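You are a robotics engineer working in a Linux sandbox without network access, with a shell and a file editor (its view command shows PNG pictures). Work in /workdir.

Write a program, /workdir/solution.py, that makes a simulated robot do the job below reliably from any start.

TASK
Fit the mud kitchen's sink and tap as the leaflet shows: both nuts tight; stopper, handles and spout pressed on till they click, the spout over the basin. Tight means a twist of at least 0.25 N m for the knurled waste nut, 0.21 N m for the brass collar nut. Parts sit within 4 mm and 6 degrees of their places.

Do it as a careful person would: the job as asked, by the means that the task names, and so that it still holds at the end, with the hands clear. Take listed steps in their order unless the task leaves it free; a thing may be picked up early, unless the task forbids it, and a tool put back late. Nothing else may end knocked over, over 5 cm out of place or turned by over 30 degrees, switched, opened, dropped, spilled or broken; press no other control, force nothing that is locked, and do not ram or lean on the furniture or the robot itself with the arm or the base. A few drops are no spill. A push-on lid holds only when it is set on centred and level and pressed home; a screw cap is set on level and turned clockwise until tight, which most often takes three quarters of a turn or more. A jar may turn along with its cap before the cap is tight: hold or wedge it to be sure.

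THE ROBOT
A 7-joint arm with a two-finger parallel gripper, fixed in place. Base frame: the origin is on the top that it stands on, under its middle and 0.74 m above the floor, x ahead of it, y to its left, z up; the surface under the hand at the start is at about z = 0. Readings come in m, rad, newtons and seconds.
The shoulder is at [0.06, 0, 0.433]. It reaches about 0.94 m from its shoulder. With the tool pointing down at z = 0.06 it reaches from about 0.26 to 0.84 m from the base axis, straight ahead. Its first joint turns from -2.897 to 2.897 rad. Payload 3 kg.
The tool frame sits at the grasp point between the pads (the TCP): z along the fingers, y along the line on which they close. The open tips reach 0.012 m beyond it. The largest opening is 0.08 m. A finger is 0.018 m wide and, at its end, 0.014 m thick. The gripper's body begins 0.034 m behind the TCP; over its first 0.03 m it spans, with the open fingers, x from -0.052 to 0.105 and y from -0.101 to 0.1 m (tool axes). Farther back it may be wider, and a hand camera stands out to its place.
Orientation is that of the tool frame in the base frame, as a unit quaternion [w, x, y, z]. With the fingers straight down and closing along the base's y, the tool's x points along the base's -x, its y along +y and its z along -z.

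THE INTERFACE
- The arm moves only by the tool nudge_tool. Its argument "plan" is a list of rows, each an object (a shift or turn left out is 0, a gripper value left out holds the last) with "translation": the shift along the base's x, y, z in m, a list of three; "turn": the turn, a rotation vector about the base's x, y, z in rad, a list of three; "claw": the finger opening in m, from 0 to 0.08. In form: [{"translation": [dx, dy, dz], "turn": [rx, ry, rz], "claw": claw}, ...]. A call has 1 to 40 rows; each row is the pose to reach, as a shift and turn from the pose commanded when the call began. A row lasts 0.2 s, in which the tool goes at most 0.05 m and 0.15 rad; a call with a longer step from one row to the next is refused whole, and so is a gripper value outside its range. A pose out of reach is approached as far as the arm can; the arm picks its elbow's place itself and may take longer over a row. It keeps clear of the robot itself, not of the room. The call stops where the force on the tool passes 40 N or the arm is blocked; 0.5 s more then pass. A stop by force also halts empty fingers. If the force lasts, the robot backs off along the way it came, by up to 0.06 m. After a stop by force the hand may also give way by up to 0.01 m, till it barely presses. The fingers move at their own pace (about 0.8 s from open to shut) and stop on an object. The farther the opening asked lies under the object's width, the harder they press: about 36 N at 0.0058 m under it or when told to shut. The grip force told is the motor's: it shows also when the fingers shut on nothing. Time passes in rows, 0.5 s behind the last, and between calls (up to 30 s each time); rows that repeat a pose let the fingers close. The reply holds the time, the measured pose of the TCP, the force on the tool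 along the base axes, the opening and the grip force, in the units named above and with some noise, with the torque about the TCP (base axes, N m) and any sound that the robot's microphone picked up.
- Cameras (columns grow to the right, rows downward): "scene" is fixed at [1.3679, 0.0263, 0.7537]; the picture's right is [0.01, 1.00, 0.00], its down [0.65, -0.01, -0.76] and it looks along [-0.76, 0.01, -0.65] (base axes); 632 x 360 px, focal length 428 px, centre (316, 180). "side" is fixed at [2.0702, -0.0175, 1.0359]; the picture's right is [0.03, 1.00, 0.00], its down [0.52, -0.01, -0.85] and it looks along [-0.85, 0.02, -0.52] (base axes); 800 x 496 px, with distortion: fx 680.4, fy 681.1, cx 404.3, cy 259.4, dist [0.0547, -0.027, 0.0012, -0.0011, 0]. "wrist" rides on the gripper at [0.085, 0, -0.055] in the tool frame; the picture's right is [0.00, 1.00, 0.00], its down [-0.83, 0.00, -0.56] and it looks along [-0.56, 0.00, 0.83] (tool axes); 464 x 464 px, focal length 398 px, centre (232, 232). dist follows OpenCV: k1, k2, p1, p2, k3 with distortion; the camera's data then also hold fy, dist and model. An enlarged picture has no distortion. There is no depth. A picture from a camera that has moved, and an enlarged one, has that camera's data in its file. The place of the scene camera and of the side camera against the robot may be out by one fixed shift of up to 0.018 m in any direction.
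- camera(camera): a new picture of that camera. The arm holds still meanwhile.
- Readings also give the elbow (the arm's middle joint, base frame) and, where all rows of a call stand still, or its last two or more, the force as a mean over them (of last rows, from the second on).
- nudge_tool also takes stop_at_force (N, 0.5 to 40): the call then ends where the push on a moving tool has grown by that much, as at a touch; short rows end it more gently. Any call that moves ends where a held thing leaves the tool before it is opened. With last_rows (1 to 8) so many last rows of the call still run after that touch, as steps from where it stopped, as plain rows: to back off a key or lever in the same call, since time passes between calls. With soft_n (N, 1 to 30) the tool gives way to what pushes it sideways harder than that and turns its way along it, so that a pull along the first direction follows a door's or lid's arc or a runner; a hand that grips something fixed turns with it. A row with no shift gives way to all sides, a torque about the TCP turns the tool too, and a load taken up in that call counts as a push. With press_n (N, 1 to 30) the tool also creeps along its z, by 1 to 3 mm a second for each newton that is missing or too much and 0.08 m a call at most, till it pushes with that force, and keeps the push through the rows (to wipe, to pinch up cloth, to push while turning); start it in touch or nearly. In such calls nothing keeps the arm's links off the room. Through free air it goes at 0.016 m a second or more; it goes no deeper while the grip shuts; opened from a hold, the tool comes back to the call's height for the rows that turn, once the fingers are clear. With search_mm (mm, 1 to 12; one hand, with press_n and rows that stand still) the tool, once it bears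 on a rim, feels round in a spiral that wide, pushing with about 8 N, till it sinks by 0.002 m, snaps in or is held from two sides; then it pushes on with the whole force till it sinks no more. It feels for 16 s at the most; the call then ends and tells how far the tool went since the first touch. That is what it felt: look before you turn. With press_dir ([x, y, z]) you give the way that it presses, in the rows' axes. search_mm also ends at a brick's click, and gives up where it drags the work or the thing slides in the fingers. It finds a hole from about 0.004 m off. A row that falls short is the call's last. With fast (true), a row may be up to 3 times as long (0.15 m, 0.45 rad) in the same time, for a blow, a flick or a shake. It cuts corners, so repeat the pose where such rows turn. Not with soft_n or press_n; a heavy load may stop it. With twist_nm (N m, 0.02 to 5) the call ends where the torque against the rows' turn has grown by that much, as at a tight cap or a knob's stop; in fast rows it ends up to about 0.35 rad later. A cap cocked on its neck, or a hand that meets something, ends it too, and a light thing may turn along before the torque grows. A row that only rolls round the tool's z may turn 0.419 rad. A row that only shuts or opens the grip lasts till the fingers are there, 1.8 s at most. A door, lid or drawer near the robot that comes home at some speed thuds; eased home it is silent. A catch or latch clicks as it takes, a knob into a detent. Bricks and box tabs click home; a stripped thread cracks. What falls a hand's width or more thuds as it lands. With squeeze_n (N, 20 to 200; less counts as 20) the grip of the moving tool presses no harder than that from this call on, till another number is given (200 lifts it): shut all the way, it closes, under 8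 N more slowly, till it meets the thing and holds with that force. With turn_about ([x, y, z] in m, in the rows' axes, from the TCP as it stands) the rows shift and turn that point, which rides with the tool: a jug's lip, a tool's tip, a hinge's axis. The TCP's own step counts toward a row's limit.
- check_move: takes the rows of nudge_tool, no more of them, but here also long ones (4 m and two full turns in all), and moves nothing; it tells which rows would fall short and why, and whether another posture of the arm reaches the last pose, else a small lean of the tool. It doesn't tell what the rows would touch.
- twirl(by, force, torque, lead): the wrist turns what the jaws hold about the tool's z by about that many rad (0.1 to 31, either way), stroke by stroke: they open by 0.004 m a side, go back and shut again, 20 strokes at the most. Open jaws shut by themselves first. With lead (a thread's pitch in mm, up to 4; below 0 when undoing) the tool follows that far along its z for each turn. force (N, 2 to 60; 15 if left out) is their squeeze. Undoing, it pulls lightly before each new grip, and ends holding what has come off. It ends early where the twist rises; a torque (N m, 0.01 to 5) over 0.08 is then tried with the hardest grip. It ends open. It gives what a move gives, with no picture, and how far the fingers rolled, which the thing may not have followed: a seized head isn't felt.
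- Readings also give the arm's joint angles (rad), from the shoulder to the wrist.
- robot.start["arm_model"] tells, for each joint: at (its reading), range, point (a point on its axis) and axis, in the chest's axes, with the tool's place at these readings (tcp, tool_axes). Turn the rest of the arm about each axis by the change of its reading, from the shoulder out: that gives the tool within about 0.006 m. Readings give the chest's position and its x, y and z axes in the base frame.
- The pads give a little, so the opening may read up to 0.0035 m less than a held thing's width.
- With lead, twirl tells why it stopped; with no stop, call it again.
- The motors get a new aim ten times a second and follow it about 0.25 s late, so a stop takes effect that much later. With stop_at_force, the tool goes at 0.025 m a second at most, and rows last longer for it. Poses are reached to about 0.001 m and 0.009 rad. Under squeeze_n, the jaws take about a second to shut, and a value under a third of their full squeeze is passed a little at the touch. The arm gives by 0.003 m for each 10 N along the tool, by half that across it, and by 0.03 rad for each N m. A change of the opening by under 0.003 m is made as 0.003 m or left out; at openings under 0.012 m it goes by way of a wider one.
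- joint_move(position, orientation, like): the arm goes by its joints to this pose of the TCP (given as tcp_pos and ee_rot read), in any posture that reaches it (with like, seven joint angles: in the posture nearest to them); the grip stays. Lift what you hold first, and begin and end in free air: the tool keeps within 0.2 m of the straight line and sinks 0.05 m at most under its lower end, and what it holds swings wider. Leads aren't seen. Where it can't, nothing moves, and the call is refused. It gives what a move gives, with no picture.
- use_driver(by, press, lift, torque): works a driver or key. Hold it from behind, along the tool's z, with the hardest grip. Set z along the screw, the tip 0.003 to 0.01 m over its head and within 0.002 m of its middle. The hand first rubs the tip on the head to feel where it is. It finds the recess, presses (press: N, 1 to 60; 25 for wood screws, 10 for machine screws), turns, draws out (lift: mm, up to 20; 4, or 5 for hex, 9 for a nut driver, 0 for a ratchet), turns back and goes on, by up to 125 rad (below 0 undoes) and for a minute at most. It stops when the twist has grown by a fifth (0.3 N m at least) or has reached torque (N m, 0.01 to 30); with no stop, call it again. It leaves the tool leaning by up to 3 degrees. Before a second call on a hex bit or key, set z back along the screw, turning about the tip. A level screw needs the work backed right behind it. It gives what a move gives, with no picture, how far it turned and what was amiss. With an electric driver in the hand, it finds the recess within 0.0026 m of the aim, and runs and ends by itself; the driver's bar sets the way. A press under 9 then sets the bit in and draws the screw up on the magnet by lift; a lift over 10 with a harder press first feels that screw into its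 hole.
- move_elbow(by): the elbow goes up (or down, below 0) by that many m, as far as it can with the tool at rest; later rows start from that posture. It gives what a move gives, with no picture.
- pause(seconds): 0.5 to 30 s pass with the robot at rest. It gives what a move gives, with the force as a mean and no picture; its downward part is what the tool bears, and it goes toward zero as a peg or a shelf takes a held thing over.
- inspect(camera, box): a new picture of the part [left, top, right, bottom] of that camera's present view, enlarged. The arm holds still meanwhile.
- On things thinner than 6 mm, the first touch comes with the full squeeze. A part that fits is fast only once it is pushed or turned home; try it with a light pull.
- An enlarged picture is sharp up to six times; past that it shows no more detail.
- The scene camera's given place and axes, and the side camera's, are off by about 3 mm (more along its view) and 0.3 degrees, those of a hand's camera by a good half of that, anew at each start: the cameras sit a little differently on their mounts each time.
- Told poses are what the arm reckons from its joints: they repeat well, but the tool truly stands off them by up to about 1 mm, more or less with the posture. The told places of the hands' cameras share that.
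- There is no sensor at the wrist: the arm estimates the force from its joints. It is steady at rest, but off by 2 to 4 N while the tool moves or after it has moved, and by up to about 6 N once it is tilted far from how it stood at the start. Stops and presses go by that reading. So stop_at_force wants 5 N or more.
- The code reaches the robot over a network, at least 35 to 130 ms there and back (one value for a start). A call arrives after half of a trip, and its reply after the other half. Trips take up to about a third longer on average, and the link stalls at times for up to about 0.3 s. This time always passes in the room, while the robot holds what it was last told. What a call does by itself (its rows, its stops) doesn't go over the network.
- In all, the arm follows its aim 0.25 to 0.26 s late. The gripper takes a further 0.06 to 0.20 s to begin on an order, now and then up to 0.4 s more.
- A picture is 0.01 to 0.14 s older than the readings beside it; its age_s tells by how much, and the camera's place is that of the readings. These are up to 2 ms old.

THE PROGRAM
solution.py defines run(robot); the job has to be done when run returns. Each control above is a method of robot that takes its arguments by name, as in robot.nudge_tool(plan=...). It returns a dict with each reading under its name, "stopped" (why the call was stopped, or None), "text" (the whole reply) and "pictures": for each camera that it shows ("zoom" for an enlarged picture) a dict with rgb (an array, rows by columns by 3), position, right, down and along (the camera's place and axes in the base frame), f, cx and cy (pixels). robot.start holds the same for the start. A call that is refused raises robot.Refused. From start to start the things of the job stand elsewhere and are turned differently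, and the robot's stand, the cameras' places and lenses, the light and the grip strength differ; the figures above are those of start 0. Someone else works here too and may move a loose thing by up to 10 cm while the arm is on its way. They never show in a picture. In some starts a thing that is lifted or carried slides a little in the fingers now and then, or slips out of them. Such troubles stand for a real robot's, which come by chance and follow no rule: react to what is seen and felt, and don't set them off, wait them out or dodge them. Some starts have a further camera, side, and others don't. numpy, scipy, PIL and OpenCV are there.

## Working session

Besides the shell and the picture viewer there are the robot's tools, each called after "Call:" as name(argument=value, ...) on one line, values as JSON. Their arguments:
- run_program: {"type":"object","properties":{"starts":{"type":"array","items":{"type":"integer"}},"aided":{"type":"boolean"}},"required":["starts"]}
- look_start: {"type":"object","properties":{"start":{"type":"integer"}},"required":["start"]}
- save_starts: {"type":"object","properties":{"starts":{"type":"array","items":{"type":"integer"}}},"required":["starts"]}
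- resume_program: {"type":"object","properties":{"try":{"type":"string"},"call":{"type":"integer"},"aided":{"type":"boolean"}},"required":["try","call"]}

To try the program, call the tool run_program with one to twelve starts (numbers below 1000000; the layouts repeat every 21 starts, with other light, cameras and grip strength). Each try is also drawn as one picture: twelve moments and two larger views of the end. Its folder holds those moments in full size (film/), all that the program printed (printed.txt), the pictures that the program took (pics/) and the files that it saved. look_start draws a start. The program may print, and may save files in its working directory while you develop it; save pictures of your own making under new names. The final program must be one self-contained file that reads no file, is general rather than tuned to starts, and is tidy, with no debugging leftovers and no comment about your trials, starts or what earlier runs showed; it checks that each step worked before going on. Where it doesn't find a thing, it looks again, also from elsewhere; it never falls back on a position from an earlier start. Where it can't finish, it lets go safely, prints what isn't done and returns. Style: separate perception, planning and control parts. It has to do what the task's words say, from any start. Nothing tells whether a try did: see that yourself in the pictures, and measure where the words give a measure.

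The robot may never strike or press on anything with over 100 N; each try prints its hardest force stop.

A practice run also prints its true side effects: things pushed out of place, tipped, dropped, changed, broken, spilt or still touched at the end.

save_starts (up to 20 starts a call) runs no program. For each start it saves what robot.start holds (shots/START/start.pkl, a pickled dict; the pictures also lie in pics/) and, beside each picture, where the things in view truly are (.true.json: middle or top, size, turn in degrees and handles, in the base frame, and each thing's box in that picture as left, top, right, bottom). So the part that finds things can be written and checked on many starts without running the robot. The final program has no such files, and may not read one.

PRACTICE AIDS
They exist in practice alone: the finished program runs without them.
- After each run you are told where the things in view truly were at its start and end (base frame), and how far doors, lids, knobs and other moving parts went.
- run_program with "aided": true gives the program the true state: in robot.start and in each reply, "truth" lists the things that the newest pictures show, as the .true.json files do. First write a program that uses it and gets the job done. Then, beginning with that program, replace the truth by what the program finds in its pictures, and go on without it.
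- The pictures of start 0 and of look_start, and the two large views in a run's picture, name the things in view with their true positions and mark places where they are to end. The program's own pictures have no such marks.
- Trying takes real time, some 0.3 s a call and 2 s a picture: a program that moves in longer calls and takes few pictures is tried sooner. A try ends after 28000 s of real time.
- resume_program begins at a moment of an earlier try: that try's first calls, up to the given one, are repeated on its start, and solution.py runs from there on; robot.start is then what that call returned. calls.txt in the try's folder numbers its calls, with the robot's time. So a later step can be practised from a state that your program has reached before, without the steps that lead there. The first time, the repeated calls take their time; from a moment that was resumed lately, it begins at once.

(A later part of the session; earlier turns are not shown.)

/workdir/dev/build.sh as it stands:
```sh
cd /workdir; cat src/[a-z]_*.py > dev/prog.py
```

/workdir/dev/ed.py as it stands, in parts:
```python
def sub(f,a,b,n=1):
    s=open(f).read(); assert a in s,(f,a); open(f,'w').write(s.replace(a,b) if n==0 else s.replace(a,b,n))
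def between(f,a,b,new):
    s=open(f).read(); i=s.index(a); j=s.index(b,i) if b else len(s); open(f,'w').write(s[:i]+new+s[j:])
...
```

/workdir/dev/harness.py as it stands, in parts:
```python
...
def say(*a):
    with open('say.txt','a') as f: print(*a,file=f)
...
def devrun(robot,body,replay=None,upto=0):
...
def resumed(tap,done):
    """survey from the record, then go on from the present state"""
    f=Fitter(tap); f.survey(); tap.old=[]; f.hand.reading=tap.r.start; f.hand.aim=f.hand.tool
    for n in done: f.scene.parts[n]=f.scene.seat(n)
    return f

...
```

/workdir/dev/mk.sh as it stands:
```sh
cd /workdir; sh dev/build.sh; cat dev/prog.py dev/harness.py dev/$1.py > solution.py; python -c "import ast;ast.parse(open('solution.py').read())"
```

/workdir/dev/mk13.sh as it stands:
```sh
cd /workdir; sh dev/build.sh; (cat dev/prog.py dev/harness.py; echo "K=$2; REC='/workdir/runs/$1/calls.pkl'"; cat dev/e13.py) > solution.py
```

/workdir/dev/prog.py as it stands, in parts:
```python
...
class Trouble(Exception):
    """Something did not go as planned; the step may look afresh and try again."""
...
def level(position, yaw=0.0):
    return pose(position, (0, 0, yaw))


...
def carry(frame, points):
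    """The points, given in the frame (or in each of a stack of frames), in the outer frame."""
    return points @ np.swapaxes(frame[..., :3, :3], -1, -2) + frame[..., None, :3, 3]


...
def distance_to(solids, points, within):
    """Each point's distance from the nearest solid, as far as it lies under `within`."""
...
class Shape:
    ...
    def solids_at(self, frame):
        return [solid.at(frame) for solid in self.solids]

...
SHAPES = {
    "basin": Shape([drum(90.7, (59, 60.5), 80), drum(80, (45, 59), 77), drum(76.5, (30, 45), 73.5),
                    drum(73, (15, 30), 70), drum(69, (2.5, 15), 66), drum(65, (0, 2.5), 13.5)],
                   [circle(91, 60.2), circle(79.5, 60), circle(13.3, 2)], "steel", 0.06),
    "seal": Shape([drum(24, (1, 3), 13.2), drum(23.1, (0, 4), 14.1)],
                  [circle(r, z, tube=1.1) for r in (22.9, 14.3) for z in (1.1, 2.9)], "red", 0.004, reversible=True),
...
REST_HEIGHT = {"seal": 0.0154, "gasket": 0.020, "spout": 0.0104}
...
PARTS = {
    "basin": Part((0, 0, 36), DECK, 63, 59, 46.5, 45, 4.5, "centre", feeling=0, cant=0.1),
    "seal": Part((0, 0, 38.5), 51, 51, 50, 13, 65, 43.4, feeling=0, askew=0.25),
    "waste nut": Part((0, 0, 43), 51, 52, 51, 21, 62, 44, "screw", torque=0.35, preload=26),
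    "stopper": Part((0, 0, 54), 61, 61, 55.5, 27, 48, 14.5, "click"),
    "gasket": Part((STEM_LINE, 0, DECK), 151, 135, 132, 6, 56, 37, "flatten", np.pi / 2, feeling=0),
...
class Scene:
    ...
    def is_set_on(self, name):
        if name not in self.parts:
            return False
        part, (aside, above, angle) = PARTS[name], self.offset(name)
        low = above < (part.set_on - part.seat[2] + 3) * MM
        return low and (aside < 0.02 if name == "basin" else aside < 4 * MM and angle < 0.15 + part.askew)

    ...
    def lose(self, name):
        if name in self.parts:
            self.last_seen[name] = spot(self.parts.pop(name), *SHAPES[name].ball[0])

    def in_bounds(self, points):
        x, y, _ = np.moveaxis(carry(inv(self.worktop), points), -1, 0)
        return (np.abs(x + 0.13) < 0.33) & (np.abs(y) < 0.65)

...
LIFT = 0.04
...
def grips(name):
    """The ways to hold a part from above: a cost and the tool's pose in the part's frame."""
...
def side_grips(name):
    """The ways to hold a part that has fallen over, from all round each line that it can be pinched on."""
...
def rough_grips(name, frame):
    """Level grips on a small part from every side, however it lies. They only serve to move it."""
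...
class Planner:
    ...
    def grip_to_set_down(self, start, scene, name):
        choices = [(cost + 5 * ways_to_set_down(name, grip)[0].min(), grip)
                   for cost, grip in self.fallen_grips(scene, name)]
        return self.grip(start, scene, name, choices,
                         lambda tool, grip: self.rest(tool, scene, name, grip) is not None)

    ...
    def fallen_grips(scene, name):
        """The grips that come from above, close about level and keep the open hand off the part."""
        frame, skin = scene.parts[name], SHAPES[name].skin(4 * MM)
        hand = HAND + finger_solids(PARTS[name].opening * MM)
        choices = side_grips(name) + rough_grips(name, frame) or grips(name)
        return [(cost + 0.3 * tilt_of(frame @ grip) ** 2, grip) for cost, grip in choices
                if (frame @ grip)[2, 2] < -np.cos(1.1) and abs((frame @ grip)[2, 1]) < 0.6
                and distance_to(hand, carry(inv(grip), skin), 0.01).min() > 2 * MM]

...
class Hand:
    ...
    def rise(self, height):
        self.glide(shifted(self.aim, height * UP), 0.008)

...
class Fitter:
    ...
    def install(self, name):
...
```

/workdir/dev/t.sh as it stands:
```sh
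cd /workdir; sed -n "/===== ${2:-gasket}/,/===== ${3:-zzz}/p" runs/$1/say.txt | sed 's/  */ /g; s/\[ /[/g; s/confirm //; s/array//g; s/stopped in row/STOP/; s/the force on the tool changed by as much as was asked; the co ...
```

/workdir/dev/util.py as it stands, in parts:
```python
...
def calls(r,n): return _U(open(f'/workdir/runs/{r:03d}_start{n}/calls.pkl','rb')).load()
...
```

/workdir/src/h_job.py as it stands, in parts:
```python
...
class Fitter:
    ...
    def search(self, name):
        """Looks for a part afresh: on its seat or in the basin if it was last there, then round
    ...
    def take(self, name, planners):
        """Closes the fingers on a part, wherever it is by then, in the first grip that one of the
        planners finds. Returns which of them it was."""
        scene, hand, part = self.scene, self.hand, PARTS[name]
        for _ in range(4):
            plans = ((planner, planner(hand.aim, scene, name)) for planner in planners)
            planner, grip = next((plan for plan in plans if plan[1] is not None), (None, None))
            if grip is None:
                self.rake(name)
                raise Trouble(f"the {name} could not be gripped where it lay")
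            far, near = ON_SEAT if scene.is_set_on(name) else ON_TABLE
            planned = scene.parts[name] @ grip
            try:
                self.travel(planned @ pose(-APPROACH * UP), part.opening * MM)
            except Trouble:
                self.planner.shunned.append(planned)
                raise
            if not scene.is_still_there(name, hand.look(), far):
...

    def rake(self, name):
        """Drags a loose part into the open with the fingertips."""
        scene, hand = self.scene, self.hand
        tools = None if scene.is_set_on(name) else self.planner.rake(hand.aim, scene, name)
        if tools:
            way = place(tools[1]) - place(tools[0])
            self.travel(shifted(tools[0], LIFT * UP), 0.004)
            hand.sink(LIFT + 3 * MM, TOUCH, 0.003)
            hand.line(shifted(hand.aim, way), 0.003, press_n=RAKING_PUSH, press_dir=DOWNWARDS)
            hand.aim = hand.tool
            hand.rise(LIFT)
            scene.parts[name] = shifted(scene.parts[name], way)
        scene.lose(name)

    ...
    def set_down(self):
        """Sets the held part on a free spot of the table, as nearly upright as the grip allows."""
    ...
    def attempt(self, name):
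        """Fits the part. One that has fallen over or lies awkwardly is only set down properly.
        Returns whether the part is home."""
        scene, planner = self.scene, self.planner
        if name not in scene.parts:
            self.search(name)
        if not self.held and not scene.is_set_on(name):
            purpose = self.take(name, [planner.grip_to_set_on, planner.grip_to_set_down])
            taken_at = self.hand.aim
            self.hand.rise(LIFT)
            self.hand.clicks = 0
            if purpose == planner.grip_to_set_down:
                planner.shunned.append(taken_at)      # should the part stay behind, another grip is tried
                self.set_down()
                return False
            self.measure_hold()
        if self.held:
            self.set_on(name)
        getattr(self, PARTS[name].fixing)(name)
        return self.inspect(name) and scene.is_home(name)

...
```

View /workdir/v.png

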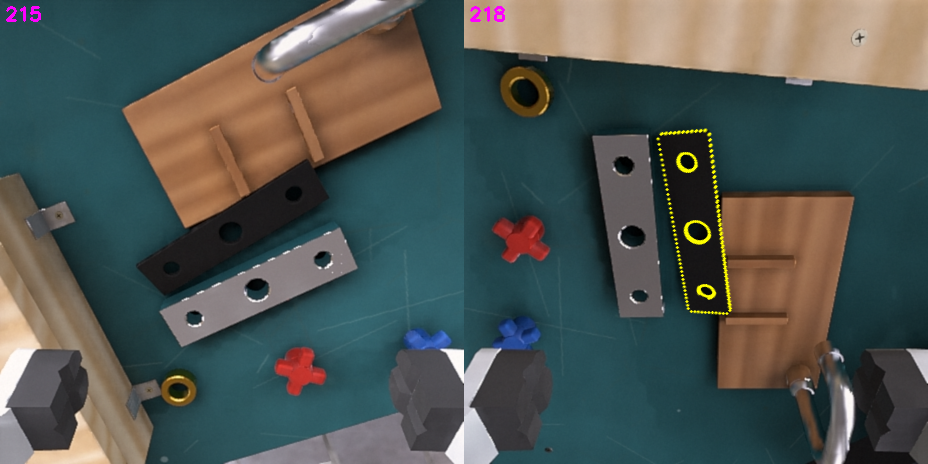

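```bash
cd /workdir; sed -n 108,140p src/e_planning.py; cat dev/util.py | head -40; cat dev/q39.py | head -40
```

```text
APPROACH = 0.06           # from this far back the hand looks at a part before it takes it
LIFT = 0.04
HOVER = 0.015             # from this far over its seat a part is lined up
BASIN_WALL = 0.245        # its slope
BASIN_SAG = 0.087
RAKE = 0.07               # how far a part is dragged out of a tight corner
FINGERTIP = 0.012
ROUGH_LEANS = (0, 0.3, 0.55, 0.7, 0.85)
LEANS = np.array([hand_down((0, 0, 0), 0, pitch, roll) for pitch in np.arange(-0.7, 1.01, 0.1)
                  for roll in (0, -0.25, 0.25, -0.7, 0.7)])


def grips(name):
    """The ways to hold a part from above: a cost and the tool's pose in the part's frame."""
    height = PARTS[name].grip * MM
    leans = (0, 0.2, -0.2, 0.4, -0.4, 0.6, -0.6, 0.8, -0.8)
    around = np.arange(0, 2 * np.pi, np.pi / 12)
    if name == "basin":
        return [(4 * abs(lean), level((0, 0, 0), turn) @ hand_down((0.0766, 0, height), -side * np.pi / 2, lean,
                                                                   side * BASIN_WALL))
                for turn in around for side in (-1, 1) for lean in leans[:5]]
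    if name == "spout":
        riser = [(3 * abs(lean), hand_down((0.002, 0, height), yaw, lean * np.cos(yaw)))
                 for yaw in (0, np.pi) for lean in leans if lean >= 0]
        return riser + [(1.5 + abs(lean) + abs(roll), hand_down((0.048, 0, 0.1075), yaw, lean, roll))
                        for yaw in (0, np.pi) for lean in leans[:7] for roll in leans]
    yaws = (0, np.pi) if name in PLATES else around[3::6] if "handle" in name else around
    shifts = {"gasket": (0, 0.05, -0.05, 0.06, -0.06, 0.07, -0.07), "bridge": (0, 0.03, -0.03)}.get(name, (0,))
    return top_grips(name, yaws, shifts, leans)


def tip_depth(lean):
    """How far the fingers' lowest edge is under the TCP when the hand leans."""
import sys,pickle,glob,json; sys.path.insert(0,'/workdir/dev')
import numpy as np, cv2
from prog import *
from vis0 import sheet
np.set_printoptions(precision=2,suppress=True,linewidth=200)
def L(r,n=6): return pickle.load(open(f'/workdir/runs/{r:03d}_start{n}/log.pkl','rb'))
def truth0(n):
    T={}
    for f in glob.glob(f'/workdir/shots/{n}/pics/*.true.json'):
        for t in json.load(open(f))['things']: T[t['name']]=t
    return T
ca=unit(np.array([-0.5625,0,0.8268])); M0=np.eye(4); M0[:3,:3]=np.c_[[0,1,0],np.cross(ca,[0,1,0]),ca]; M0[:3,3]=[.085,0,-.055]
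C6=np.array([1.41,0.59,0.48,2.89,1.17,0.63])*1e-3
M6=np.load('/workdir/dev/mount6.npy')
def V(e,M=M6):
    T=np.eye(4); T[:3,:3]=e['R']; T[:3,3]=e['p']; return View(e['pic'],T,e['w'],M)
def overlay(view,items,scale=1,crop=None,screens=()):
    im=view.rgb.copy(); o=np.zeros(2)
    if crop is not None:
        c,h=crop; o=np.clip(np.round(c-h),0,464-2*h).astype(int); im=im[o[1]:o[1]+2*h,o[0]:o[0]+2*h]; scale=scale*232/h
    im=cv2.resize(im,None,fx=scale,fy=scale,interpolation=cv2.INTER_CUBIC)
    for sh,T in items:
        ol=Outline(sh,T,view,screens)
        for u in (ol.pixels(T)-o)*scale-0.5: cv2.circle(im,tuple(np.round(u*16).astype(int).tolist()),14,(255,255,0),-1,cv2.LINE_AA,4)
    return im
TN={'basin':'small steel basin','seal':'red waste seal','waste nut':'knurled waste nut','stopper':'black sink stopper','gasket':'black tap gasket','bridge':'chrome tap bridge','collar nut':'brass collar nut','red handle':'red tap handle','blue handle':'blue tap handle','spout':'swan neck spout'}
def true_pose(T,name):
    t=T[TN[name]]
    if name=='spout':
        g=T['black tap gasket']; u=heading(np.radians(t['yaw']+90))
        if (np.array(t['centre'])-g['centre'])@u<0: u=-u
        return level([*(np.array(t['centre'])+u*0.0405)[:2],0.01],np.arctan2(-u[1],-u[0]))
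    return level([*t['centre'][:2],t['foot_top_z'][0]],np.radians(t['yaw']))
class _U(pickle.Unpickler):
    def find_class(s,m,n): return RuntimeError if n=='Refused' else super().find_class(m,n)
def calls(r,n): return _U(open(f'/workdir/runs/{r:03d}_start{n}/calls.pkl','rb')).load()
def told_mount(start):
    p=start['pictures']['wrist']; return inv(tool_pose(start))@pose(p['position'],Rotation.from_matrix(np.c_[p['right'],p['down'],p['along']]).as_rotvec())
def views(r,n,M=None):
    d=calls(r,n); out=[]; last=d['start']; M=told_mount(last) if M is None else M
from q31 import *
from dbg import *
for n in (14,0,3,4,5,7,9,10,11,12,13,16):
    f=surveyed(55,n); P=f.planner
    for e in [e for e in build(55,n) if e['name']=='basin' and e['first'] is not None]:
        if e['tool'][2,3]<.15 or e['tool'][2,3]>.18: continue
        grip=inv(e['fit'])@e['tool']; part=PARTS['basin']
        cant=pose(turn=part.cant*unit(np.cross(place(grip),UP)))
        yaw=yaw_of(inv(f.scene.seat('basin'))@e['fit']); seat=f.scene.seat('basin',part.set_on)@level((0,0,0),yaw)@cant
        tools=[shifted(seat@grip,h*UP) for h in (.004,.05)]; j,sl=P.arm.solve(tools)
        sol=f.scene.solids('basin')
        print(e['id'],'grip',(place(grip)*1e3).round(1),'r %.1f'%(apart(place(grip),0)*1e3),'tilt %.3f'%tilt_of(grip),'slack',sl.round(2),'gap',(P.clearance(j,hand_skin(part.width*MM),sol)*1e3).round(1),flush=True)
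```

```bash
cd /workdir/dev; cat > /tmp/ed1.py <<'EOF'
from ed import *
sub(D,"    def in_bounds(self, points):",'''    def neighbours(self, name):
        """The loose parts that leave no room for a finger beside this one, the nearest first."""
        skin = carry(self.parts[name], SHAPES[name].skin())
        gaps = {other: distance_to(SHAPES[other].solids_at(frame), skin, 0.05).min()
                for other, frame in self.parts.items() if other not in (name, *REST_HEIGHT)}
        return [other for other in sorted(gaps, key=gaps.get) if gaps[other] < 0.03 and not self.is_set_on(other)]

    def in_bounds(self, points):''')
sub(E,"choices = side_grips(name) + rough_grips(name, frame) or grips(name)","choices = side_grips(name) + rough_grips(name, frame)\n        if not choices or frame[2, 2] > np.cos(0.1):\n            choices += grips(name)")
sub(H,"""                self.rake(name)
                raise Trouble(f"the {name} could not be gripped where it lay")""","""                self.make_room(name)
                raise Trouble(f"the {name} could not be gripped where it lay")""")
between(H,"    def rake(self, name):","        if tools:",'''    def make_room(self, name):
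        """Moves aside a loose part that keeps the fingers from this one, or else this one."""
        scene, planner = self.scene, self.planner
        if scene.is_set_on(name):
            return scene.lose(name)
        for other in scene.neighbours(name):
            if planner.grip_to_set_down(self.hand.aim, scene, other) is not None:
                self.take(other, [planner.grip_to_set_down])
                self.hand.rise(LIFT)
                self.set_down()
                return self.search(other)
        self.rake(name)

    def rake(self, name):
        """Drags a loose part into the open with the fingertips."""
        scene, hand = self.scene, self.hand
        tools = self.planner.rake(hand.aim, scene, name)
''')
sub(H,"""        if name not in scene.parts:
            self.search(name)
""","""        if self.held not in (None, name):
            self.set_down()
        if name not in scene.parts:
            self.search(name)
""")
EOF
PYTHONPATH=. python /tmp/ed1.py; cd ..; sh dev/mk13.sh 065_start45 4; sed -n '/def make_room/,/def check_hold/p' src/h_job.py
```

```text
    def make_room(self, name):
        """Moves aside a loose part that keeps the fingers from this one, or else this one."""
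        scene, planner = self.scene, self.planner
        if scene.is_set_on(name):
            return scene.lose(name)
        for other in scene.neighbours(name):
            if planner.grip_to_set_down(self.hand.aim, scene, other) is not None:
                self.take(other, [planner.grip_to_set_down])
                self.hand.rise(LIFT)
                self.set_down()
                return self.search(other)
        self.rake(name)

    def rake(self, name):
        """Drags a loose part into the open with the fingertips."""
        scene, hand = self.scene, self.hand
        tools = self.planner.rake(hand.aim, scene, name)
        if tools:
            way = place(tools[1]) - place(tools[0])
            self.travel(shifted(tools[0], LIFT * UP), 0.004)
            hand.sink(LIFT + 3 * MM, TOUCH, 0.003)
            hand.line(shifted(hand.aim, way), 0.003, press_n=RAKING_PUSH, press_dir=DOWNWARDS)
            hand.aim = hand.tool
            hand.rise(LIFT)
            scene.parts[name] = shifted(scene.parts[name], way)
        scene.lose(name)

    def check_hold(self, view=None):
```

Call:
resume_program(try="065_start45", call=220, aided=true)

```text
start 45: the program ran to its end; ended at 833 s after 141 calls; force stops 0; side effects: none; picture: runs/066_start45/film.png
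truly, at the start (base frame, m): small steel basin middle [0.859, -0.238, 0.031], turned 123.0 degrees; red waste seal middle [0.679, -0.317, 0.018], turned 125.0 degrees; black tap gasket middle [0.302, 0.146, 0.023], turned 140.0 degrees; chrome tap bridge middle [0.407, 0.187, 0.01], turned 141.0 degrees; knurled waste nut middle [0.608, -0.372, 0.009], turned 102.0 degrees; black sink stopper middle [0.795, -0.41, 0.015], turned 138.0 degrees; brass collar nut middle [0.53, 0.168, 0.007], turned 125.0 degrees; red tap handle middle [0.461, 0.255, 0.013], turned 99.0 degrees; blue tap handle middle [0.399, 0.343, 0.013], turned 159.0 degrees; swan neck spout middle [0.225, 0.146, 0.069], turned 50.0 degrees
truly, at the end (base frame, m): small steel basin middle [0.625, -0.01, 0.067], turned -175.0 degrees; red waste seal middle [0.625, -0.011, 0.041], turned 127.0 degrees; black tap gasket middle [0.53, -0.107, 0.098], turned 135.0 degrees; chrome tap bridge middle [0.854, -0.239, 0.01], turned 118.0 degrees; knurled waste nut middle [0.625, -0.011, 0.052], turned 13.0 degrees; black sink stopper middle [0.625, -0.011, 0.069], turned 71.0 degrees; brass collar nut middle [0.53, 0.168, 0.007], turned 125.0 degrees; red tap handle middle [0.461, 0.255, 0.013], turned 99.0 degrees; blue tap handle middle [0.399, 0.343, 0.013], turned 159.0 degrees; swan neck spout middle [0.225, 0.146, 0.069], turned 51.0 degrees; leaflet middle [0.33, -0.246, 0.133], turned 150.0 degrees; ribbed seal rest middle [0.679, -0.317, 0.008], turned 125.0 degrees
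```

```bash
cd /workdir; sh dev/t.sh 066_start45 gasket | head -130
```

```text
===== gasket
 33 4 t546 [355.5 184.9 356.3] F [-0.7, -1.2, -2.6] w 0.056 
 34 9 t549 [343.8 149.7 112. ] F [-0.2, -0.3, 0.0] w 0.056 
 35 2 t550 [339.3 114.1 86.7] F [-1.6, 1.0, -0.4] w 0.056 
* 37 gasket sup 0.20 col 0.08 [298.4 156.7 20. ] d [8.8 -6.5 0. ] r [0. 0. -0.014]
# the gasket is no longer where it was; trying again
 38 9 {'saf': 28} t554 [339.4 113.8 126.5] F [-0.6, -0.3, -0.9] w 0.056 
 39 11 t557 [298.1 187.5 357.1] F [-1.7, -1.1, -1.4] w 0.08 
* 41 search spout 0.59 (([191.6, 173.1, 10.4]), -39)
 42 23 t568 [352. 233.3 241.8] F [-1.2, -0.7, 0.6] w 0.08 
 43 5 t570 [375.4 220. 227.5] F [-1.4, -0.2, -0.1] w 0.08 
 46 17 t576 [347.4 138.5 237.9] F [-0.7, -0.9, -1.1] w 0.08 
 49 17 t581 [427. 99.2 227.3] F [-1.5, -0.4, -0.6] w 0.08 
* 51 stray gasket 0.92 mid [373.3 147.8 9.8] tilt 167 true [374.0, 148.0, 10.0] tilt 15
 52 4 t614 [426.9 99.2 227.3] F [-1.1, -0.5, -0.9] w 0.06 
 53 5 t616 [407.5 187.4 83.5] F [-1.3, -1.5, -0.2] w 0.06 
* 55 bridge sup 0.92 col 0.98 [407. 186.5 0. ] d [0.1 0.7 0. ] r [0. 0. 0.001]
 56 3 t618 [407.9 186.7 63.1] F [-0.9, -0.5, 0.0] w 0.06 
 57 9 {'saf': 10} t621 [407.5 186.7 23.1] F [-0.7, -0.5, -0.1] w 0.06 
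* 59 bridge sup 0.93 col 0.95 [407.2 186.5 0. ] d [-0.1 -0.1 0. ] r [0. 0. 0.]
 60 4 t624 [407.4 186.6 23.2] F [-0.3, -0.8, -0.4] w 0.0376 
 61 6 t626 [407.3 186.3 63.1] F [-0.4, -0.9, -1.5] w 0.0376 
 62 40 t637 [854.7 -236.9 82.5] F [-1.2, -0.4, -1.5] w 0.0376 
 63 14 {'saf': 7} t640 [854.8 -236.7 41.3] F [-1.6, -1.0, -1.3] w 0.0376 
* 63 set down bridge 0.3185 0.3179 [0.862 -0.238 0.019 1. ]
 64 4 t642 [854.8 -236.6 44.3] F [-0.9, -0.2, -0.5] w 0.0596 
 65 10 {'saf': 15} t644 [839.6 -233.8 92.2] F [-0.4, -0.9, -0.8] w 0.0596 
 66 8 t647 [818.7 -225. 356.7] F [-0.6, -1.4, -1.7] w 0.0796 
 69 25 t654 [837.8 -258. 289.9] F [-0.9, -0.9, 0.1] w 0.0796 
 70 26 t660 [844. -253.4 239.3] F [-0.6, 0.5, 0.1] w 0.0796 
 71 1 t660 [844. -253.5 239.7] F [0.4, -0.8, -0.4] w 0.0796 
 72 joint 0 t662 [843.5 -253.3 239.8] F [0.1, -0.4, -0.1] w 0.0796 
 75 19 t668 [785.3 -215.6 228.6] F [-0.9, -0.1, 0.6] w 0.0796 
 78 19 t674 [849.8 -219.8 240.1] F [-1.0, -1.1, -0.5] w 0.0796 
* 80 stray bridge 0.89 mid [853.4 -239.1 10. ] tilt 180 true [854.0, -239.0, 10.0] tilt 0
# the gasket could not be gripped where it lay; trying again
 81 8 {'saf': 28} t698 [849.6 -220.4 280.2] F [-1.1, -0.6, -1.5] w 0.0796 
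 82 4 t700 [849.6 -220.4 280. ] F [-1.1, -0.6, -1.4] w 0.0556 
 83 29 t708 [341.7 187.3 102.6] F [-1.0, 0.2, -0.7] w 0.0556 
 84 joint 0 t710 [342.3 186.8 102.7] F [-1.4, 0.3, 0.1] w 0.0556 
 85 1 t710 [341.8 186.9 79.9] F [-1.8, -0.5, 0.4] w 0.0556 
* 87 gasket sup 0.83 col 0.93 [373.3 147.3 7.4] d [-0.4 -0.1 0. ] r [-0. -0. -0.002]
 88 2 t713 [338.9 182.9 60.6] F [-0.8, -0.4, 0.4] w 0.0556 
 89 9 {'saf': 10} t716 [333.2 176.8 22.1] F [-0.1, -0.1, 0.3] w 0.0556 
* 91 gasket sup 0.78 col 0.95 [373.5 147.1 7.4] d [-0.2 0. 0. ] r [0. 0. 0.001]
 92 4 t719 [332.8 176.6 22.1] F [-0.6, -0.4, -0.2] w 0.0368 
 93 6 t720 [332.9 176.4 61.8] F [-1.2, -0.3, -0.9] w 0.0368 
* 95 gasket sup 0.81 col 0.89 [373.7 147. 47.2] d [0.1 0.2 0.2] r [0.003 0.003 -0.001]
 96 12 t727 [465.5 22.9 196.4] F [-0.1, 0.6, -0.7] w 0.0368 
 97 8 t729 [493.2 -71.2 179.5] F [-1.0, -0.3, -0.3] w 0.0368 
* 99 gasket sup 0.85 col 0.85 [528.6 -107.2 166.5] d [0.1 0. -0.1] r [-0.001 -0.004 0.001]
 100 2 {'saf': 7} t732 [493.5 -71.4 172.3] F [0.2, -0.3, -0.4] w 0.0368 
 101 2 {'saf': 7} t733 [493.3 -71.7 165.8] F [-0.3, -0.6, 0.2] w 0.0368 
 102 2 {'saf': 7} t734 [492.7 -71.2 158.6] F [-0.2, -0.1, -0.9] w 0.0368 
 103 2 {'saf': 7} t735 [492.7 -71.3 151.5] F [-0.3, -0.4, -0.5] w 0.0368 
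 104 1 {'saf': 7} t736 [492.9 -71.3 149.3] F [-0.4, -0.5, -0.8] w 0.0368 
 105 4 {'saf': 7} t738 [493.5 -71.5 145.2] F [-0.6, -0.6, -1.1] w 0.0368  STOP 4: 
* 105 set on gasket 131.8098 [-0.295 -0.181 -0.19 ]
 106 4 t739 [493.5 -71.4 146.2] F [-0.8, 0.0, 0.2] w 0.056 
 107 11 {'saf': 15} t742 [493.2 -71.2 196.4] F [-1.0, 0.2, -0.1] w 0.056 
 108 3 t744 [530.5 -107.6 197.3] F [-0.7, 0.0, 0.3] w 0.056 
* 110 gasket sup 0.93 col 0.80 [528.8 -106.9 132.2] d [0.4 -0. 0.4] r [0. 0.013 -0.002]
 111 2 t746 [528.7 -107.1 178. ] F [-1.6, 0.1, -0.1] w 0.056 
 112 9 {'saf': 10} t749 [529.4 -107.1 137.5] F [-0.2, -0.2, 1.0] w 0.056 
* 114 gasket sup 0.87 col 0.81 [529.1 -107.1 132.8] d [-0.3 -0.1 0.5] r [0.001 0.007 0.001]
 115 4 t752 [529.2 -107. 137.6] F [-0.1, -0.2, 1.1] w 0.0368 
 116 1 {'saf': 15} t753 [529.2 -107.1 137.6] F [-0.3, 0.9, 1.4] w 0.0368 
 117 1 {'saf': 28} t754 [529.2 -107.1 137.6] F [-0.3, 1.2, 5.5] w 0.0368 
 118 1 {'saf': 28} t755 [529.2 -107.1 137.6] F [-2.1, 1.3, 10.7] w 0.0368 
 119 1 {'saf': 28} t756 [529.8 -107.2 136.5] F [-2.0, 0.7, 12.4] w 0.0368 
 120 1 {'saf': 28} t756 [529.8 -107.6 134.5] F [0.8, 0.3, 9.5] w 0.0368 
 121 1 {'saf': 28} t757 [529.7 -107.5 132.9] F [0.2, 0.8, 13.0] w 0.0368 
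 122 1 {'saf': 28} t758 [529.3 -107.2 131.3] F [2.4, 0.2, 12.4] w 0.0368 
 123 1 {'saf': 28} t759 [529.3 -107.4 130.4] F [2.3, 1.4, 13.6] w 0.0368 
 124 1 {'saf': 28} t760 [528.9 -107.4 128.6] F [2.4, 1.6, 13.6] w 0.0368 
 125 1 {'saf': 28} t760 [529. -107.1 125.7] F [-0.1, 1.2, 15.0] w 0.0368 
 126 1 {'saf': 28} t761 [528.7 -107. 123.9] F [1.5, 0.7, 14.7] w 0.0368 
 127 1 {'saf': 28} t762 [528.9 -106.8 121.6] F [0.6, 0.3, 12.2] w 0.0368 
 128 1 {'saf': 28} t763 [528.7 -106.8 120.5] F [-0.8, 0.6, 14.7] w 0.0368 
* 128 pushed 115.6817
* 130 gasket sup 0.87 col 0.84 [528.6 -106.7 115.5] d [-0. -0.1 -0.1] r [0. 0.002 -0.001]
 131 2 t766 [528.7 -106.8 120.4] F [2.3, -0.3, 6.8] w 0.0368 
 132 2 t767 [528.7 -106.8 120.4] F [3.2, -0.5, 4.3] w 0.0368 
 133 4 t769 [528.7 -106.8 120.4] F [-1.0, 0.7, 0.8] w 0.056 
 134 11 {'saf': 15} t772 [526.4 -106.9 169.3] F [0.2, 0.2, -0.5] w 0.056 
 135 4 t774 [526.4 -107. 169.1] F [0.2, -0.3, 0.0] w 0.034 
 136 40 t783 [527.8 -107.2 172. ] F [-0.9, -0.2, 0.3] w 0.034 
 137 17 t787 [528.4 -107. 174. ] F [0.1, -0.2, -0.4] w 0.034 
 138 9 {'saf': 7} t789 [528.8 -107.3 134.2] F [-0.2, -0.6, -0.4] w 0.034 
 139 1 {'saf': 28} t790 [528.7 -106.7 133. ] F [-0.2, -0.4, 1.6] w 0.034 
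 140 1 {'saf': 28} t791 [528.8 -106.7 132.6] F [-3.2, 0.1, 9.3] w 0.034 
 141 1 {'saf': 28} t791 [530.1 -107.6 129.9] F [-2.8, 0.5, 10.9] w 0.034 
 142 1 {'saf': 28} t792 [529.7 -107.6 128. ] F [0.2, -0.7, 10.9] w 0.034 
 143 1 {'saf': 28} t793 [529.6 -107.2 125.5] F [-0.8, 0.0, 13.6] w 0.034 
 144 1 {'saf': 28} t794 [529. -107.7 122.2] F [0.5, 0.9, 13.2] w 0.034 
 145 1 {'saf': 28} t794 [529.1 -107.4 120.6] F [-0.9, 0.3, 14.0] w 0.034 
* 145 flatten 0.1206 14.0026
 146 5 t796 [528.5 -106.7 173.9] F [-0.3, 0.2, -0.9] w 0.034 
 147 4 t798 [528.5 -106.6 173.9] F [-0.2, 0.2, -0.9] w 0.004 
 148 2 t800 [528.4 -106.8 199.1] F [-0.1, 0.3, -1.3] w 0.004 
 149 23 t805 [506.1 -85.3 204. ] F [-0.9, -0.6, -0.2] w 0.004 
 150 joint 0 t806 [505.9 -84.6 204.4] F [-0.3, 0.4, -0.2] w 0.004 
 151 2 t807 [505.9 -84.6 175.2] F [-0.5, -0.6, -0.7] w 0.004 
 152 11 {'saf': 7} t810 [506.1 -85.1 124.3] F [-0.6, 1.0, 0.8] w 0.004 
 153 1 {'saf': 28} t811 [505.7 -83.7 121. ] F [-1.1, -0.1, 0.5] w 0.004 
 154 1 {'saf': 28} t812 [506.1 -84.6 119. ] F [-1.4, 2.0, 2.8] w 0.004 
 155 1 {'saf': 28} t812 [506. -84.4 117.8] F [-3.1, 0.9, 6.9] w 0.004 
 156 1 {'saf': 28} t813 [506. -84.4 117.7] F [-6.2, 1.1, 14.1] w 0.004 
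 157 1 {'saf': 28} t814 [506.5 -84.5 116.4] F [-7.7, 0.5, 18.3] w 0.004 
 158 1 {'saf': 28} t815 [507. -84.6 113. ] F [-5.4, 1.8, 16.1] w 0.004 
 159 1 {'saf': 28} t816 [507.1 -84.6 112.5] F [-4.6, 2.9, 18.7] w 0.004 
* 159 flatten 0.1125 18.6892
 160 6 t818 [506. -84. 175.] F [0.0, -0.5, -0.5] w 0.004 
 161 1 t818 [505.5 -84.9 194.9] F [-0.6, -0.6, -0.1] w 0.004 
 162 4 t820 [551.3 -131.1 204.8] F [-1.0, -0.8, 0.0] w 0.004 
 163 2 t821 [551.3 -130.7 175.4] F [-0.4, -0.2, 0.1] w 0.004 
 164 12 {'saf': 7} t824 [551.2 -130.3 119.3] F [-0.7, -0.8, 0.1] w 0.004 
 165 1 {'saf': 28} t825 [551.1 -130.3 116.1] F [-0.7, -0.6, -0.9] w 0.004 
 166 1 {'saf': 28} t826 [552.1 -130.1 113.2] F [-0.6, -0.2, 1.2] w 0.004 
 167 1 {'saf': 28} t826 [551.5 -129.8 113.1] F [0.7, -2.2, 2.5] w 0.004 
 168 1 {'saf': 28} t827 [551.4 -129.4 112.4] F [-0.2, -1.9, 4.1] w 0.0036 
* 168 flatten 0.1124 4.0937
 169 6 t829 [551.6 -130.1 175.1] F [-1.2, -0.6, -0.2] w 0.004 
 170 1 t830 [553.2 -135.3 185.6] F [-0.9, 0.2, -1.0] w 0.004 
 171 4 t831 [557.9 -184.9 309.7] F [0.0, -0.3, -0.6] w 0.0796 
* 173 gasket sup 0.96 col 0.78 [529.5 -107.2 95. ] d [-0.6 -0.5 -17.9] r [0.012 -0.015 -0.007]
* 173 inspect gasket [0.001 0.001 0.019]
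real time 304
```

```bash
cd /workdir; cat > dev/e15.py <<'EOF'
def body(tap):
    f=resumed(tap,list(PARTS)[:5]); f.scene.parts['bridge']=level((0.854,-0.239,0),np.radians(118)); say('===== bridge'); f.install('bridge')
def run(robot): devrun(robot,body,'/workdir/runs/065_start45/calls.pkl',60)
EOF
sh dev/mk.sh e15; tail -3 runs/066_start45/calls.txt
```

```text
359 831.3 s nudge_tool
360 832.4 s pause
361 832.5 s camera
```

Call:
resume_program(try="066_start45", call=361, aided=true)

```text
start 45: the program ran to its end; ended at 1543 s after 324 calls; force stops 0; side effects: sk bridge is still touched; picture: runs/067_start45/film.png
truly, at the start (base frame, m): small steel basin middle [0.859, -0.238, 0.031], turned 123.0 degrees; red waste seal middle [0.679, -0.317, 0.018], turned 125.0 degrees; black tap gasket middle [0.302, 0.146, 0.023], turned 140.0 degrees; chrome tap bridge middle [0.407, 0.187, 0.01], turned 141.0 degrees; knurled waste nut middle [0.608, -0.372, 0.009], turned 102.0 degrees; black sink stopper middle [0.795, -0.41, 0.015], turned 138.0 degrees; brass collar nut middle [0.53, 0.168, 0.007], turned 125.0 degrees; red tap handle middle [0.461, 0.255, 0.013], turned 99.0 degrees; blue tap handle middle [0.399, 0.343, 0.013], turned 159.0 degrees; swan neck spout middle [0.225, 0.146, 0.069], turned 50.0 degrees
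truly, at the end (base frame, m): small steel basin middle [0.625, -0.01, 0.067], turned -175.0 degrees; red waste seal middle [0.625, -0.011, 0.041], turned 127.0 degrees; black tap gasket middle [0.312, 0.225, 0.009], turned 115.0 degrees; chrome tap bridge middle [0.529, -0.107, 0.104], turned 135.0 degrees; knurled waste nut middle [0.625, -0.011, 0.052], turned 13.0 degrees; black sink stopper middle [0.625, -0.011, 0.069], turned 71.0 degrees; brass collar nut middle [0.53, 0.168, 0.007], turned 125.0 degrees; red tap handle middle [0.461, 0.255, 0.013], turned 99.0 degrees; blue tap handle middle [0.399, 0.343, 0.013], turned 159.0 degrees; swan neck spout middle [0.225, 0.146, 0.069], turned 51.0 degrees; leaflet middle [0.33, -0.246, 0.133], turned 150.0 degrees; ribbed seal rest middle [0.679, -0.317, 0.008], turned 125.0 degrees; tap parts board middle [0.273, 0.142, 0.015], turned 140.0 degrees
```

```bash
cd /workdir; sh dev/t.sh 067_start45 bridge | head -90; echo ...; sh dev/t.sh 067_start45 bridge | tail -40
```

```text
===== bridge
 33 4 t864 [557.6 -184.7 309.5] F [0.1, -0.7, -1.1] w 0.0596 
 34 11 t867 [829.5 -192.2 81.4] F [-0.3, -0.7, -0.6] w 0.0596 
* 36 bridge sup 0.88 col 0.97 [853.5 -239.5 0. ] d [-0.2 0.7 0. ] r [0. 0. -0.001]
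 37 3 t870 [833.1 -199.2 63.5] F [0.4, -0.7, -1.0] w 0.0596 
 38 9 {'saf': 10} t872 [840.4 -212.8 26.5] F [-1.5, -0.2, -0.8] w 0.0596 
* 40 bridge sup 0.89 col 0.94 [853.6 -239.4 0. ] d [-0. -0.1 0. ] r [0. 0. -0.]
 41 4 t876 [839.5 -212.9 26.2] F [-1.4, 0.0, -0.8] w 0.0376 
 42 5 t877 [839.8 -213.1 65.3] F [-0.7, -0.5, -2.5] w 0.0376 
* 44 bridge sup 0.85 col 0.96 [853.5 -239.1 39.3] d [0.2 0.2 -0.2] r [0.001 -0.003 -0.003]
 45 32 t888 [585.2 -146.2 232.9] F [-0.8, -0.3, -2.1] w 0.0376 
 46 4 t890 [550.5 -129.1 221.3] F [0.2, 0.5, -1.1] w 0.0376 
 47 joint 0 t891 [550.6 -128.3 221.5] F [-1.4, 0.3, -1.8] w 0.0376 
 48 2 t892 [550.1 -128.5 191.9] F [-0.1, 0.1, 0.3] w 0.0376 
* 50 bridge sup 0.86 col 0.97 [528.7 -107.6 165.9] d [-0. -0.2 0.1] r [-0.001 0.002 0.003]
 51 2 {'saf': 7} t895 [550.1 -128. 185.5] F [-0.2, 0.1, -0.3] w 0.0376 
 52 2 {'saf': 7} t896 [549.8 -127.8 177.9] F [0.0, 0.0, -1.0] w 0.0376 
 53 2 {'saf': 7} t897 [549.9 -128.4 171. ] F [0.0, 1.4, -0.6] w 0.0376 
 54 2 {'saf': 7} t898 [549.5 -128.5 164.3] F [0.1, -0.1, -1.3] w 0.0376 
 55 1 {'saf': 7} t899 [549.8 -128.5 162.9] F [-0.1, 0.0, -1.2] w 0.0376 
 56 12 {'saf': 7} t903 [550. -128.1 120.3] F [-0.7, -0.5, 0.0] w 0.0376  STOP 12: 
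* 56 set on bridge 94.1124 [-0.038 0.349 -4.888]
# the bridge does not go onto its seat; trying again
 57 8 {'saf': 28} t905 [549.8 -127.9 160. ] F [0.4, -0.4, -1.8] w 0.0376 
* 59 bridge sup 0.84 col 0.97 [528.9 -106.7 133.5] d [0. 0.1 -0.2] r [0.001 -0.002 -0. ]
 60 4 t908 [549.4 -128.4 192.8] F [-0.6, 0.3, -1.0] w 0.0376 
* 62 bridge sup 0.86 col 0.98 [528.4 -107.3 166.4] d [-0.1 -0.1 0.2] r [-0.001 0.002 0. ]
 63 2 {'saf': 7} t911 [549.8 -128.3 185.6] F [-0.7, 0.7, -1.1] w 0.0376 
 64 2 {'saf': 7} t912 [549.4 -128.3 178.4] F [-0.2, 0.4, -1.2] w 0.0376 
 65 2 {'saf': 7} t913 [549.5 -128.2 172.1] F [-0.7, 0.1, -0.5] w 0.0376 
 66 2 {'saf': 7} t914 [549.8 -127.6 164.2] F [-0.4, -0.3, -0.7] w 0.0376 
 67 1 {'saf': 7} t915 [550.1 -129.2 162.8] F [-0.1, 0.1, -0.4] w 0.0376 
 68 12 {'saf': 7} t918 [549.9 -128.6 120.3] F [-1.1, -0.1, 3.4] w 0.0376 
* 68 set on bridge 94.0457 [0.292 -0.127 -4.954]
# the bridge does not go onto its seat; trying again
 69 9 {'saf': 28} t921 [549.8 -129.1 159.1] F [-0.2, -0.2, -0.2] w 0.0376 
* 71 bridge sup 0.81 col 0.98 [528.9 -107.9 132.5] d [0. 0.1 -0. ] r [0. -0.001 -0. ]
 72 36 t934 [752.2 -207.6 228.1] F [-0.6, 0.8, -1.0] w 0.0376 
 73 17 t938 [830.6 -228.7 66.7] F [-0.2, -0.8, -1.6] w 0.0376 
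 74 joint 0 t940 [830.7 -229. 66.5] F [0.8, -0.1, -2.6] w 0.0376 
 75 14 {'saf': 7} t943 [830.2 -229.5 26.2] F [-1.7, 0.1, -1.1] w 0.0376 
* 75 set down bridge 0.0016 0.399 [0.859 -0.238 -0. 1. ]
 76 4 t945 [830. -229.6 25.1] F [-1.3, 0.1, -0.6] w 0.0596 
 77 11 {'saf': 15} t948 [811.8 -223.4 71.4] F [-0.4, -1.0, -1.5] w 0.0596 
# the bridge cannot be brought to its seat in this grip; trying again
 78 9 {'saf': 28} t950 [811.4 -223.5 111.8] F [-0.1, -1.2, -1.9] w 0.0596 
 79 8 t952 [819.2 -224.7 356.9] F [-1.3, -0.6, -2.0] w 0.0796 
 82 25 t960 [842.5 -255.9 290.5] F [-0.9, -1.0, -1.1] w 0.0796 
 83 26 t965 [849.5 -253.2 240.5] F [-1.3, 0.8, 1.1] w 0.0796 
 84 1 t966 [848.6 -253.3 239.5] F [-0.7, 0.1, -0.2] w 0.0796 
 85 joint 0 t968 [848.6 -253.1 239.7] F [0.0, 0.4, -0.1] w 0.0796 
 88 19 t973 [789.2 -214.5 228.4] F [0.1, -0.2, -0.5] w 0.0796 
 91 19 t979 [854.4 -220. 240.6] F [-0.9, -1.5, -0.7] w 0.0796 
* 93 stray bridge 0.94 mid [858.4 -238. 9.9] tilt 180 true [859.0, -238.0, 10.0] tilt 0
 94 4 t1002 [854.3 -219.9 240.3] F [-1.0, -1.6, -1.2] w 0.0596 
 95 11 t1005 [818.1 -226.4 83.8] F [-0.2, 0.2, 0.8] w 0.0596 
 96 joint 0 t1007 [818.8 -225.7 84.1] F [-0.2, -1.4, -1.1] w 0.0596 
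* 98 bridge sup 0.92 col 0.97 [858.7 -238.2 0. ] d [-0.3 0.1 0. ] r [0. 0. -0.001]
 99 3 t1010 [822.2 -227.6 64. ] F [-0.6, -0.3, -0.7] w 0.0596 
 100 8 {'saf': 10} t1012 [829.7 -228.9 24.9] F [-1.1, 0.1, 0.4] w 0.0596 
* 102 bridge sup 0.90 col 0.93 [858.9 -238.3 0. ] d [-0.2 0. 0. ] r [0. 0. 0.]
 103 4 t1015 [829.9 -229.4 24.6] F [-1.3, 0.0, -0.2] w 0.0376 
 104 6 t1017 [829.4 -229.3 64.5] F [-1.7, -0.5, -2.0] w 0.0376 
* 106 bridge sup 0.90 col 0.98 [858.3 -238. 40.2] d [0.3 -0.1 0.2] r [0. -0.004 -0.002]
 107 11 t1023 [612.5 -135.7 205.4] F [-0.2, -1.6, -1.1] w 0.0376 
 108 joint 0 t1024 [612.5 -134.9 205.1] F [-0.7, -0.6, -1.6] w 0.0376 
 109 8 t1026 [507.6 -85.9 190.3] F [-0.4, -1.6, -1.2] w 0.0376 
* 111 bridge sup 0.86 col 0.97 [528.9 -107.3 165.9] d [-0.2 -0. 0. ] r [-0.001 0.002 0.001]
 112 2 {'saf': 7} t1030 [507.6 -85.4 183.2] F [-1.3, -1.2, -2.5] w 0.0376 
 113 2 {'saf': 7} t1030 [507.5 -85.6 176.6] F [-0.1, -0.5, -1.3] w 0.0376 
 114 2 {'saf': 7} t1032 [507.5 -85.6 169. ] F [0.3, -0.1, -0.5] w 0.0376 
 115 2 {'saf': 7} t1032 [507.4 -85.4 161.9] F [0.2, -0.2, -0.6] w 0.0376 
 116 1 {'saf': 7} t1033 [507.5 -85.4 161.6] F [0.3, -0.3, -0.9] w 0.0376 
 117 1 {'saf': 7} t1034 [507.7 -86.4 160. ] F [0.0, -0.1, -1.4] w 0.0376 
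 118 11 {'saf': 7} t1037 [507.7 -86.3 118.1] F [-1.7, 0.4, 1.0] w 0.0376 
* 118 set on bridge 93.6841 [-0.519 0.311 -5.316]
# the bridge does not go onto its seat; trying again
 119 9 {'saf': 28} t1040 [507.3 -86.1 156.8] F [-0.4, 0.2, -1.7] w 0.0376 
* 121 bridge sup 0.83 col 0.98 [528.4 -107.3 132.2] d [0.1 -0. -0. ] r [0. 0. -0.001]
 122 5 t1043 [507.7 -85.7 191. ] F [-0.8, 0.2, -2.2] w 0.0376 
* 124 bridge sup 0.86 col 0.97 [528.8 -107. 166.2] d [-0.1 -0. 0.1] r [0. 0. 0.001]
 125 2 {'saf': 7} t1046 [507.4 -85.3 183.5] F [-0.4, -0.2, -2.7] w 0.0376 
 126 2 {'saf': 7} t1047 [507.2 -86.6 176.5] F [-0.6, -1.3, -1.1] w 0.0376 
 127 2 {'saf': 7} t1048 [507.2 -85.5 170. ] F [-0.5, -1.2, -0.6] w 0.0376 
 128 2 {'saf': 7} t1049 [507.3 -85.8 162.2] F [0.3, -0.1, -1.2] w 0.0376 
 129 1 {'saf': 7} t1050 [507.2 -85.7 160.9] F [0.0, -0.2, -1.2] w 0.0376 
 130 12 {'saf': 7} t1054 [508.2 -85.5 118.1] F [-0.2, -0.3, -0.9] w 0.0376  STOP 12: 
* 130 set on bridge 93.9116 [-0.448 -0.614 -5.088]
# the bridge does not go onto its seat; trying again
 131 8 {'saf': 28} t1056 [507.3 -85.8 157.7] F [-0.4, -0.6, -2.8] w 0.0376 
...
 316 11 {'saf': 15} t1452 [820. -226.2 73. ] F [0.3, -0.2, -0.6] w 0.0596 
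# the bridge cannot be brought to its seat in this grip; trying again
 317 8 {'saf': 28} t1454 [820.2 -226.2 112.5] F [-0.4, 0.6, -0.5] w 0.0596 
 318 7 t1456 [819.3 -224.2 356.6] F [-0.1, -0.8, -1.9] w 0.0796 
 321 25 t1463 [840.2 -262.2 291.1] F [-1.3, -0.2, -0.7] w 0.0796 
 322 26 t1469 [849. -254.4 240.3] F [0.0, 0.0, 1.2] w 0.0796 
 323 1 t1470 [848.8 -253.4 240.4] F [-0.3, -0.8, 0.9] w 0.0796 
 324 joint 0 t1472 [848.9 -252.8 239.9] F [-1.1, 0.8, 0.1] w 0.0796 
 327 19 t1477 [790.3 -215.2 229. ] F [0.3, -1.3, 1.2] w 0.0796 
 330 19 t1483 [854.1 -219.9 239.7] F [-0.6, -1.3, -1.3] w 0.0796 
* 332 stray bridge 0.94 mid [858.4 -237.8 10. ] tilt 179 true [858.0, -238.0, 10.0] tilt 0
 333 4 t1509 [854.1 -219.9 239.7] F [-0.6, -1.5, -0.8] w 0.0596 
 334 11 t1512 [818.8 -226.2 84. ] F [-0.8, 0.2, 0.8] w 0.0596 
 335 joint 0 t1513 [818. -225.4 84. ] F [-0.7, 0.0, -0.4] w 0.0596 
* 337 bridge sup 0.90 col 0.98 [858.6 -238.1 0. ] d [-0.3 0.1 0. ] r [0. 0. -0.001]
 338 3 t1516 [822.1 -226.5 63.3] F [-1.1, -0.1, 2.3] w 0.0596 
 339 8 {'saf': 10} t1518 [830.2 -229.5 25.1] F [-0.5, -1.0, 0.2] w 0.0596 
* 341 bridge sup 0.90 col 0.95 [858.7 -238.1 0. ] d [-0.1 0.1 0. ] r [0. 0. -0.]
 342 4 t1522 [830.1 -229.5 25. ] F [-0.3, -0.8, 0.7] w 0.0376 
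 343 6 t1524 [829.5 -229.2 64. ] F [1.0, -1.1, -1.8] w 0.0376 
* 345 bridge sup 0.90 col 0.97 [858.5 -238. 39.2] d [0.1 0.1 -0.1] r [0. -0.005 0.004]
 346 11 t1530 [612.8 -135.9 204.9] F [-0.9, -0.4, -0.7] w 0.0376 
 347 joint 0 t1531 [613.1 -135.5 204.9] F [-0.8, 0.4, -0.8] w 0.0376 
 348 8 t1533 [507.3 -86.4 191.2] F [-1.2, -0.1, -1.8] w 0.0376 
* 350 bridge sup 0.88 col 0.98 [528.5 -107.6 165.9] d [-0.2 -0. 0.1] r [0. 0.001 0. ]
 351 2 {'saf': 7} t1536 [507.8 -85.8 183.7] F [-0.3, -0.3, -0.3] w 0.0376 
 352 2 {'saf': 7} t1537 [507.5 -86.4 176.6] F [-0.3, -0.1, -0.2] w 0.0376 
 353 2 {'saf': 7} t1538 [507.5 -85.4 169.9] F [-0.1, 0.7, -0.6] w 0.0376 
 354 2 {'saf': 7} t1539 [507.5 -85.6 163. ] F [-0.7, 0.3, -0.6] w 0.0376 
 355 1 {'saf': 7} t1540 [507.7 -85.6 161.7] F [-0.7, -0.1, 0.0] w 0.0376 
 356 12 {'saf': 7} t1543 [507.6 -85.7 118.8] F [-0.8, -0.8, 2.2] w 0.0376  STOP 12: 
* 356 set on bridge 93.9587 [-0.002 -0.111 -5.041]
# the bridge does not go onto its seat; trying again
Traceback (most recent call last):
<run_path>.Trouble: the bridge could not be fitted

real time 677
```

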